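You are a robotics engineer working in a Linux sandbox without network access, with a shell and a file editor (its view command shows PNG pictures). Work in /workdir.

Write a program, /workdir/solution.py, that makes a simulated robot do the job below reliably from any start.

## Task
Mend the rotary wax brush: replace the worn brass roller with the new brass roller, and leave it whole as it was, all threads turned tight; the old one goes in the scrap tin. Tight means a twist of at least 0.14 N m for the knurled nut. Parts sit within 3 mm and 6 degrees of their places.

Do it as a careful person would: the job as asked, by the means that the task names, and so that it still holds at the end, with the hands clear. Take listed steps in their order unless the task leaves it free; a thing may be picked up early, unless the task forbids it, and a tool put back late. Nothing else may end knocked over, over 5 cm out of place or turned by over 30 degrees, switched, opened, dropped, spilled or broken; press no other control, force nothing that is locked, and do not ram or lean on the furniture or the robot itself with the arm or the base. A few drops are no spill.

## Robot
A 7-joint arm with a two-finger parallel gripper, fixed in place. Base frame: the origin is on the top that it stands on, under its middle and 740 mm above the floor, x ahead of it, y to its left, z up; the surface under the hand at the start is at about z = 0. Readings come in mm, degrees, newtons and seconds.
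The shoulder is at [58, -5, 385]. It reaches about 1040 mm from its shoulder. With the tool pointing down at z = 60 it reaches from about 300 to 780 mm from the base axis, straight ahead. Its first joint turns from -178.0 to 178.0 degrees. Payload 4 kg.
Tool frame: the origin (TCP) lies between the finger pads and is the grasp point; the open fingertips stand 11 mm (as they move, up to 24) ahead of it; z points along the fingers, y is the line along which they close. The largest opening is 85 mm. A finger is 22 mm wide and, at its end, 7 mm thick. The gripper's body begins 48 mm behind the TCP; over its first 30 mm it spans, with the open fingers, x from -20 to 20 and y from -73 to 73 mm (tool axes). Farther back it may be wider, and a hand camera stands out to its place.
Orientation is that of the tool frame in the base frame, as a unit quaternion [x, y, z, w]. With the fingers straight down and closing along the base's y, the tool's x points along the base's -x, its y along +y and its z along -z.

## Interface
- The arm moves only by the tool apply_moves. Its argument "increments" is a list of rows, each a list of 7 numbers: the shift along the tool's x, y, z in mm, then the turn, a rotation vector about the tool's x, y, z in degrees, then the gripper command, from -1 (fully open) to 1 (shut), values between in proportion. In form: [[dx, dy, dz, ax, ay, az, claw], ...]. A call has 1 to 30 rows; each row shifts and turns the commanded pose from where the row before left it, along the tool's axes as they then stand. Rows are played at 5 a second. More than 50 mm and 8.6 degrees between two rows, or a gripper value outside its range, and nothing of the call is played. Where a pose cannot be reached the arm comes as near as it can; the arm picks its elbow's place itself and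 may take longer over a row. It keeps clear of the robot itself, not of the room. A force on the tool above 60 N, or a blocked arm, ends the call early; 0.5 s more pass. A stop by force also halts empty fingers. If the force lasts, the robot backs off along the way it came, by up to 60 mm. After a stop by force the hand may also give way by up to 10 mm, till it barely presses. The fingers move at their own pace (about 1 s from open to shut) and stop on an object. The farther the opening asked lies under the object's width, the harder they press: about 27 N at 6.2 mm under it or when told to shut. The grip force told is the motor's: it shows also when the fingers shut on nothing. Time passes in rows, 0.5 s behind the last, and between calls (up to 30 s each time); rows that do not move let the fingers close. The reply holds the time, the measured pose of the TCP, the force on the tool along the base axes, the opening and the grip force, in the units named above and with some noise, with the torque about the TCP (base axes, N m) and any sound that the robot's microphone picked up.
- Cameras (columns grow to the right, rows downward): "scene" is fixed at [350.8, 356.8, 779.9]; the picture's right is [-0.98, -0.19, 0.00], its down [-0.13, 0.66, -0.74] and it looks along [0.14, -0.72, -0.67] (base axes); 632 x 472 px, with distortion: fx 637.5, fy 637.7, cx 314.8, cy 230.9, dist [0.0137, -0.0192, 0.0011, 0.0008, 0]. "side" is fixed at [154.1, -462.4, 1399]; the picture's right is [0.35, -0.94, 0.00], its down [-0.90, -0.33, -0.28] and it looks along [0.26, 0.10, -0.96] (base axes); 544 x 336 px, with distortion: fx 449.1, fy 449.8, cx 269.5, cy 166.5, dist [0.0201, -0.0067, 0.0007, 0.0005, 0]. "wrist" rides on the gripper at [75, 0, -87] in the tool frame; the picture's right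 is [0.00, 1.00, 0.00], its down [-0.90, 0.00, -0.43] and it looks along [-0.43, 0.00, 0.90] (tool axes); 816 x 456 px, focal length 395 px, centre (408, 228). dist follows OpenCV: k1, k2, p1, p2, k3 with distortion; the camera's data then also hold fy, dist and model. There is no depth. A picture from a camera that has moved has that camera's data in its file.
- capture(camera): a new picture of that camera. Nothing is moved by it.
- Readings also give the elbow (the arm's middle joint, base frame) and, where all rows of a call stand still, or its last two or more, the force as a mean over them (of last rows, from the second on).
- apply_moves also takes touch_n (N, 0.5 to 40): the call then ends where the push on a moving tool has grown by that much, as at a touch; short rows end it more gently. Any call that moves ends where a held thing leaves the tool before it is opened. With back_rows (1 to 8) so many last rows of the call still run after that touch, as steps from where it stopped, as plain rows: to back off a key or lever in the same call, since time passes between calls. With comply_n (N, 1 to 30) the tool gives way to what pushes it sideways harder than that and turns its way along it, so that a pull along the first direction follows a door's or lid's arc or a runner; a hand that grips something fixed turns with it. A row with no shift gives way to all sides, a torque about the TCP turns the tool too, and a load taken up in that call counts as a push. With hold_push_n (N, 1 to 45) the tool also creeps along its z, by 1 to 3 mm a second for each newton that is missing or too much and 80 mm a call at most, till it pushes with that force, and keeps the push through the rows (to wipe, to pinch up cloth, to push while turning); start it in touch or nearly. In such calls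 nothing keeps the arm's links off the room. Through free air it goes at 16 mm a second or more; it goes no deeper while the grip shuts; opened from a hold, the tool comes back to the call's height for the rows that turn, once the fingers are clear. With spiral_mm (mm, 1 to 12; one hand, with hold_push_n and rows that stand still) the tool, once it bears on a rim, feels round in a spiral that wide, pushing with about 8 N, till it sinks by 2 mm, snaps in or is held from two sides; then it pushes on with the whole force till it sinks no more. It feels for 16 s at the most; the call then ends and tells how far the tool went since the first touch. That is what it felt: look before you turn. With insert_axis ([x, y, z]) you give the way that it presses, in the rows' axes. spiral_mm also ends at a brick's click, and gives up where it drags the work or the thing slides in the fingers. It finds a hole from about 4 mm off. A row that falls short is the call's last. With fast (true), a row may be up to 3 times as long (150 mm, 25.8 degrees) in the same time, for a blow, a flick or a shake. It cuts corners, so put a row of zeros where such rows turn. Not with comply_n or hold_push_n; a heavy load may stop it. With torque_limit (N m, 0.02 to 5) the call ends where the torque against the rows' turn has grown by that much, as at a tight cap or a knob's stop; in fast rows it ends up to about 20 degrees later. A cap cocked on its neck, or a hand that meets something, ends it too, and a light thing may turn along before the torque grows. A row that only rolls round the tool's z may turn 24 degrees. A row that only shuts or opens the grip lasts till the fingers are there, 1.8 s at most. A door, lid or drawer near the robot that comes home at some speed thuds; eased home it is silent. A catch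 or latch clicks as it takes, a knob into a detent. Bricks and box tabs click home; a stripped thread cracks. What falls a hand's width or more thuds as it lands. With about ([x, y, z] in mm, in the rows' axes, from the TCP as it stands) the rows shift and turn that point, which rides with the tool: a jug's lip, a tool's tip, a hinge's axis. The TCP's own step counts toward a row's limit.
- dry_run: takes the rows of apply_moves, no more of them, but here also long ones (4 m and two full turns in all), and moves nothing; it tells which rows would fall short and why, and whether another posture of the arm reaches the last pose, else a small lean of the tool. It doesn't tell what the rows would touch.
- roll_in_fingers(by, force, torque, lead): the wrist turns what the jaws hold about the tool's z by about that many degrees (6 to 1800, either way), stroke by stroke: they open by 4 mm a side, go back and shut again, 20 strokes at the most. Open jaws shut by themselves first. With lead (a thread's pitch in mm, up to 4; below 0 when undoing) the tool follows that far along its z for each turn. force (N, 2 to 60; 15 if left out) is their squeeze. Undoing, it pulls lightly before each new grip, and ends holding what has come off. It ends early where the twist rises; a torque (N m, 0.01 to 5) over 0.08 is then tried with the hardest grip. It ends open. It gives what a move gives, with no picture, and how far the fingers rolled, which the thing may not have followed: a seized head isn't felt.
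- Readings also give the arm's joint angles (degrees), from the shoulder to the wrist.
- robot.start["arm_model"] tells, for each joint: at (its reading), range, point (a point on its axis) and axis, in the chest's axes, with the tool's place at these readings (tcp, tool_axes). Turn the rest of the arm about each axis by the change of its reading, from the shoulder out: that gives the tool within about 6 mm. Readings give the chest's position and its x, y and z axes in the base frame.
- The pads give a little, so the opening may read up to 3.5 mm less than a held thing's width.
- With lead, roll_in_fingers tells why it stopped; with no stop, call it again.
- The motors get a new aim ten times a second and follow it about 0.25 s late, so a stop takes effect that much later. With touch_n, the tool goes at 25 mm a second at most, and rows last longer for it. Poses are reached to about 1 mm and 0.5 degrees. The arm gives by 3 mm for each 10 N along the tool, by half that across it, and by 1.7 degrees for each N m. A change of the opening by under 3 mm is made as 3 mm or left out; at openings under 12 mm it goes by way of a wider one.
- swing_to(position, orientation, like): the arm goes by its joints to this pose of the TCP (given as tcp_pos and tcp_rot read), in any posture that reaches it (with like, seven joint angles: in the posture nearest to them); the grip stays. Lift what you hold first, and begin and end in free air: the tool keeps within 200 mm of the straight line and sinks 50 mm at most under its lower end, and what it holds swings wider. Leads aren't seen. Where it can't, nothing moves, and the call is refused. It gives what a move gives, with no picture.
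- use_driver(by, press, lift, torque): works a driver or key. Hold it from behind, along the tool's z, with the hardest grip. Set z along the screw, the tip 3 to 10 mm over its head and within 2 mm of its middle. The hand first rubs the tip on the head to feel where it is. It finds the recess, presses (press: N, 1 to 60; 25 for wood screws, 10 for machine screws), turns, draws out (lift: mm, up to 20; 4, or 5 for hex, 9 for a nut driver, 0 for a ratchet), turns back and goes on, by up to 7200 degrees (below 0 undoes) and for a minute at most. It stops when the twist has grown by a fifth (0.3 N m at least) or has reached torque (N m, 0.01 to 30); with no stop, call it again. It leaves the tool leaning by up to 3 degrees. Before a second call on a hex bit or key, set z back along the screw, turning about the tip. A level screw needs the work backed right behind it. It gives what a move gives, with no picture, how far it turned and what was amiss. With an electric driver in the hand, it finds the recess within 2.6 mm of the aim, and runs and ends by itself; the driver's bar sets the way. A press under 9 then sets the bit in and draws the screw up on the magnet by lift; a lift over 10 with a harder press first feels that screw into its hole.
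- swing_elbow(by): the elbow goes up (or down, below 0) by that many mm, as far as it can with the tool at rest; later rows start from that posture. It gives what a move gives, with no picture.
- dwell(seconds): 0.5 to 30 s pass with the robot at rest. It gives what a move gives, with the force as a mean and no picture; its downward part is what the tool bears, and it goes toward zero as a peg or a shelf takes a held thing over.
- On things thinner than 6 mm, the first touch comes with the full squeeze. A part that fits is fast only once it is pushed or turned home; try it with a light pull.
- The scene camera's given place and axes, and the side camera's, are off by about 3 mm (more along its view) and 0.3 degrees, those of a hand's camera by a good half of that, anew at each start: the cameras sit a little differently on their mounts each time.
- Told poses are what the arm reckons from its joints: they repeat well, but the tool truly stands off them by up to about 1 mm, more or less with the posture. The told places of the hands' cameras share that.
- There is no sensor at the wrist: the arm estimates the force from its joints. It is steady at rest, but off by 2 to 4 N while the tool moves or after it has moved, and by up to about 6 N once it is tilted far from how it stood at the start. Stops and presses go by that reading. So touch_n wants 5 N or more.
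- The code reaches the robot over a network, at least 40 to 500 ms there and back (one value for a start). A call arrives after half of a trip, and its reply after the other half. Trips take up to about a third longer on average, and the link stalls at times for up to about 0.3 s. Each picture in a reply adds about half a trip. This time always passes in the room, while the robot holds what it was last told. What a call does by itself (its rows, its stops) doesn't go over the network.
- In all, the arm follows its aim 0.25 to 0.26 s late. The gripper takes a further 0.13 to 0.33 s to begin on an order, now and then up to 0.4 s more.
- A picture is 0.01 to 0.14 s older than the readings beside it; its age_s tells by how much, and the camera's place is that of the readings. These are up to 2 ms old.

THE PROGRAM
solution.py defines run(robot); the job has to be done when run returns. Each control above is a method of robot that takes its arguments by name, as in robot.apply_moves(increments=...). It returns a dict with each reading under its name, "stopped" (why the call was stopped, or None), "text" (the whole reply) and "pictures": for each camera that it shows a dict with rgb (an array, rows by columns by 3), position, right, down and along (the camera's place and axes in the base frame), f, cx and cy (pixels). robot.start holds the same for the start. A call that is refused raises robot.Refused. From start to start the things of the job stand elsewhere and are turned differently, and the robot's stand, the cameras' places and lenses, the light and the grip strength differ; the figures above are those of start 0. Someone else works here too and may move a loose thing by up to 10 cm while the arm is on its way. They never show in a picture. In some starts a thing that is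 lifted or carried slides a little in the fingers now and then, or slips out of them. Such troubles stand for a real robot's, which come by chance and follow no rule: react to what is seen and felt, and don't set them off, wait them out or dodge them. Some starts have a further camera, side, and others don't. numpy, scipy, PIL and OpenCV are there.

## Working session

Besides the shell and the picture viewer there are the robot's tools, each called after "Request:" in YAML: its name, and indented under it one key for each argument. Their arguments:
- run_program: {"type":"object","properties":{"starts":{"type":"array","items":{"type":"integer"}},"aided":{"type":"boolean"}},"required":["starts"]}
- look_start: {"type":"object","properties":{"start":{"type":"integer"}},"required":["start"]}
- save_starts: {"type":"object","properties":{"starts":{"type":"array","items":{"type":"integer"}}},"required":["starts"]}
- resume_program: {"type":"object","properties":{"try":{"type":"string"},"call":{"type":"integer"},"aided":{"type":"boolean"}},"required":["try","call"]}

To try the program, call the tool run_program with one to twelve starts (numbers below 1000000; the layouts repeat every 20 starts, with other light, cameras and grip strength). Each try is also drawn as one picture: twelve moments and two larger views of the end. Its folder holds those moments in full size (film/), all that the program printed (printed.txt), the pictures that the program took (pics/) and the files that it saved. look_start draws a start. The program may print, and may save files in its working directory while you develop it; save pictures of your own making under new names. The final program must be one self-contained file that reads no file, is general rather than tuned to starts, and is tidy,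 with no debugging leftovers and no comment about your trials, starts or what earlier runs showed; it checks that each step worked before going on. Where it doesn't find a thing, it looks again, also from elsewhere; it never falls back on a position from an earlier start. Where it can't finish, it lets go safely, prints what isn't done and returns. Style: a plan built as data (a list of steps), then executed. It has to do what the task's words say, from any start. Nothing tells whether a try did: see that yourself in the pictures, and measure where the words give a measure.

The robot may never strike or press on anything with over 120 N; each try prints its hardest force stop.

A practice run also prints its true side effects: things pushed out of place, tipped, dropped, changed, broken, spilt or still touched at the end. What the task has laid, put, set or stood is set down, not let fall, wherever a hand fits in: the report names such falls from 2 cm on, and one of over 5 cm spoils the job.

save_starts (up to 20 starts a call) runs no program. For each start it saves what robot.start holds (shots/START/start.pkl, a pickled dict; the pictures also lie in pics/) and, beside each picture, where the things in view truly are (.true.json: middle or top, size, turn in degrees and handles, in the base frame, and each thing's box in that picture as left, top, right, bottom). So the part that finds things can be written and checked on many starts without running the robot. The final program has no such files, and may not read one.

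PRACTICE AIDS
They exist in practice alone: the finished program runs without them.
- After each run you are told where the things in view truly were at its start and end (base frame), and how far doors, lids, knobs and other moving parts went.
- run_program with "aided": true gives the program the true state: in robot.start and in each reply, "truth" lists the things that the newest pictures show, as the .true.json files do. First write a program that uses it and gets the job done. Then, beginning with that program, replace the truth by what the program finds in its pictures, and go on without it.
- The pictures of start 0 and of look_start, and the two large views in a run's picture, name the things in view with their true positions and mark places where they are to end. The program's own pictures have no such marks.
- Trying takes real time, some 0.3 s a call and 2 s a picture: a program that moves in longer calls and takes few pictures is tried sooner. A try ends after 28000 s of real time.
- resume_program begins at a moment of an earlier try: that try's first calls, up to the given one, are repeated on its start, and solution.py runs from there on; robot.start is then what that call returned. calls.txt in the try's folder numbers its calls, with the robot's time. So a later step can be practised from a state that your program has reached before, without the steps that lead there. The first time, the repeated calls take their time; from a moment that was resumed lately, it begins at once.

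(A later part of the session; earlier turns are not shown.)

View /workdir/runs/024_start115/film.png

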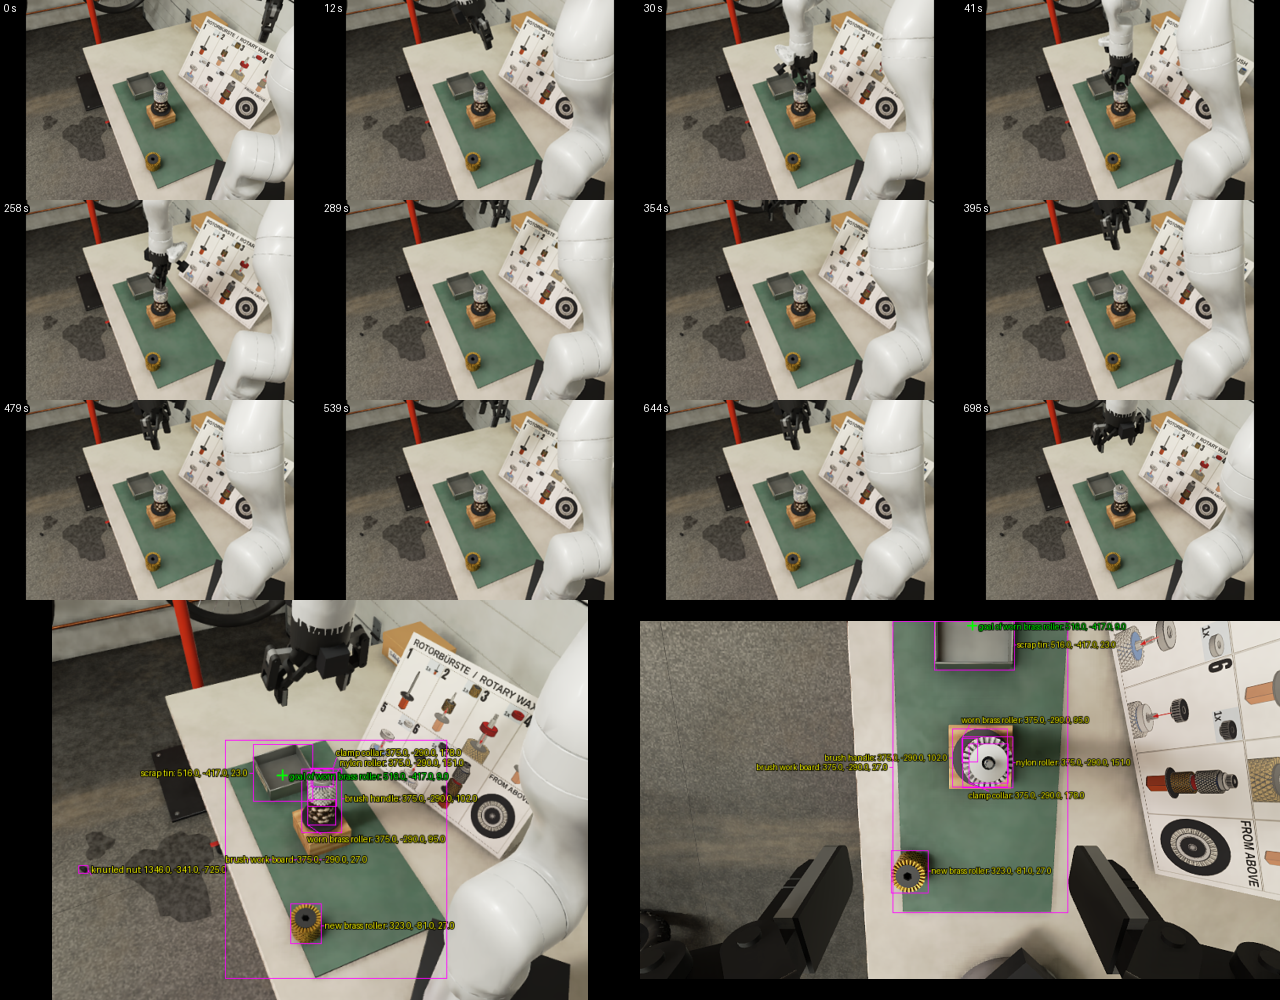

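View /tmp/ends.png

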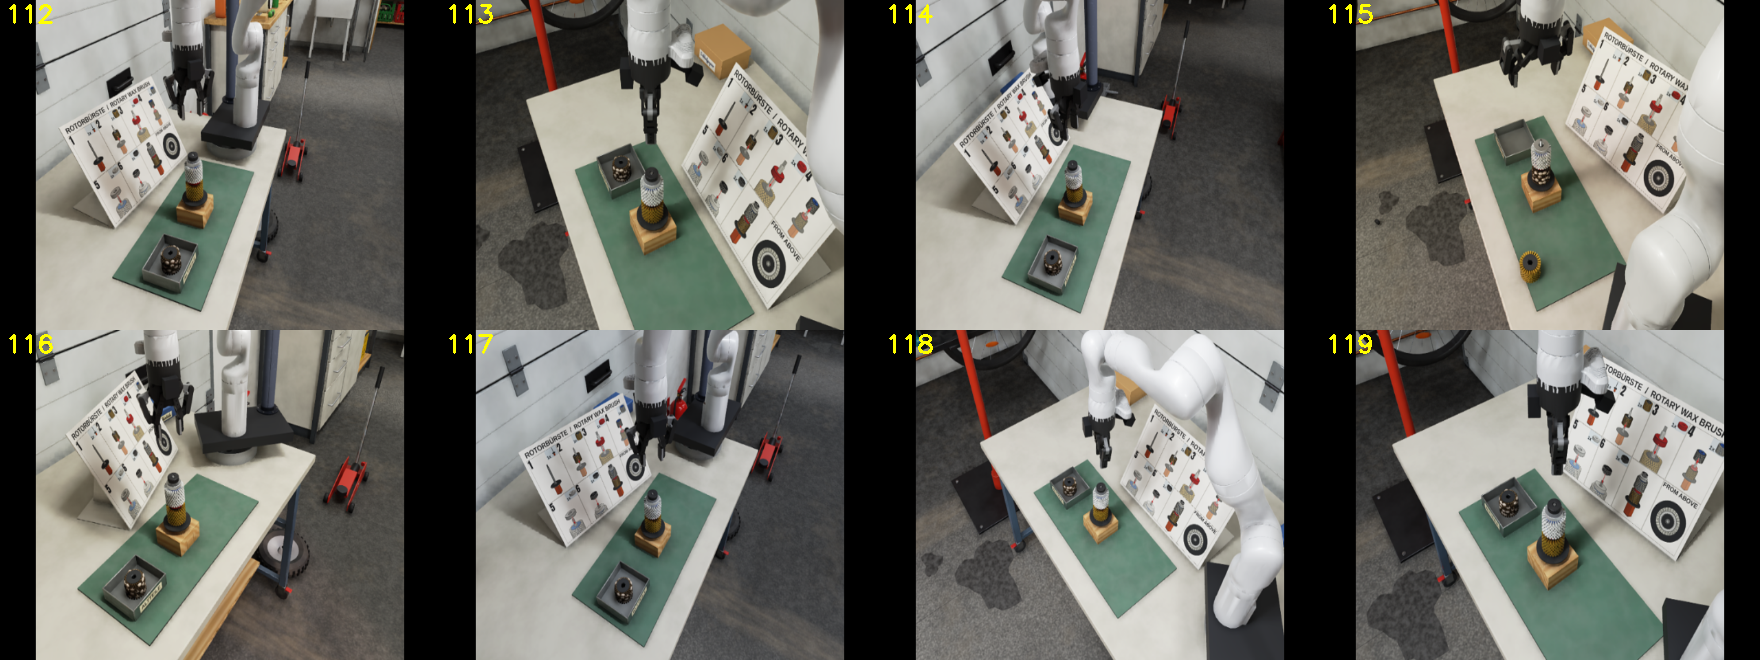

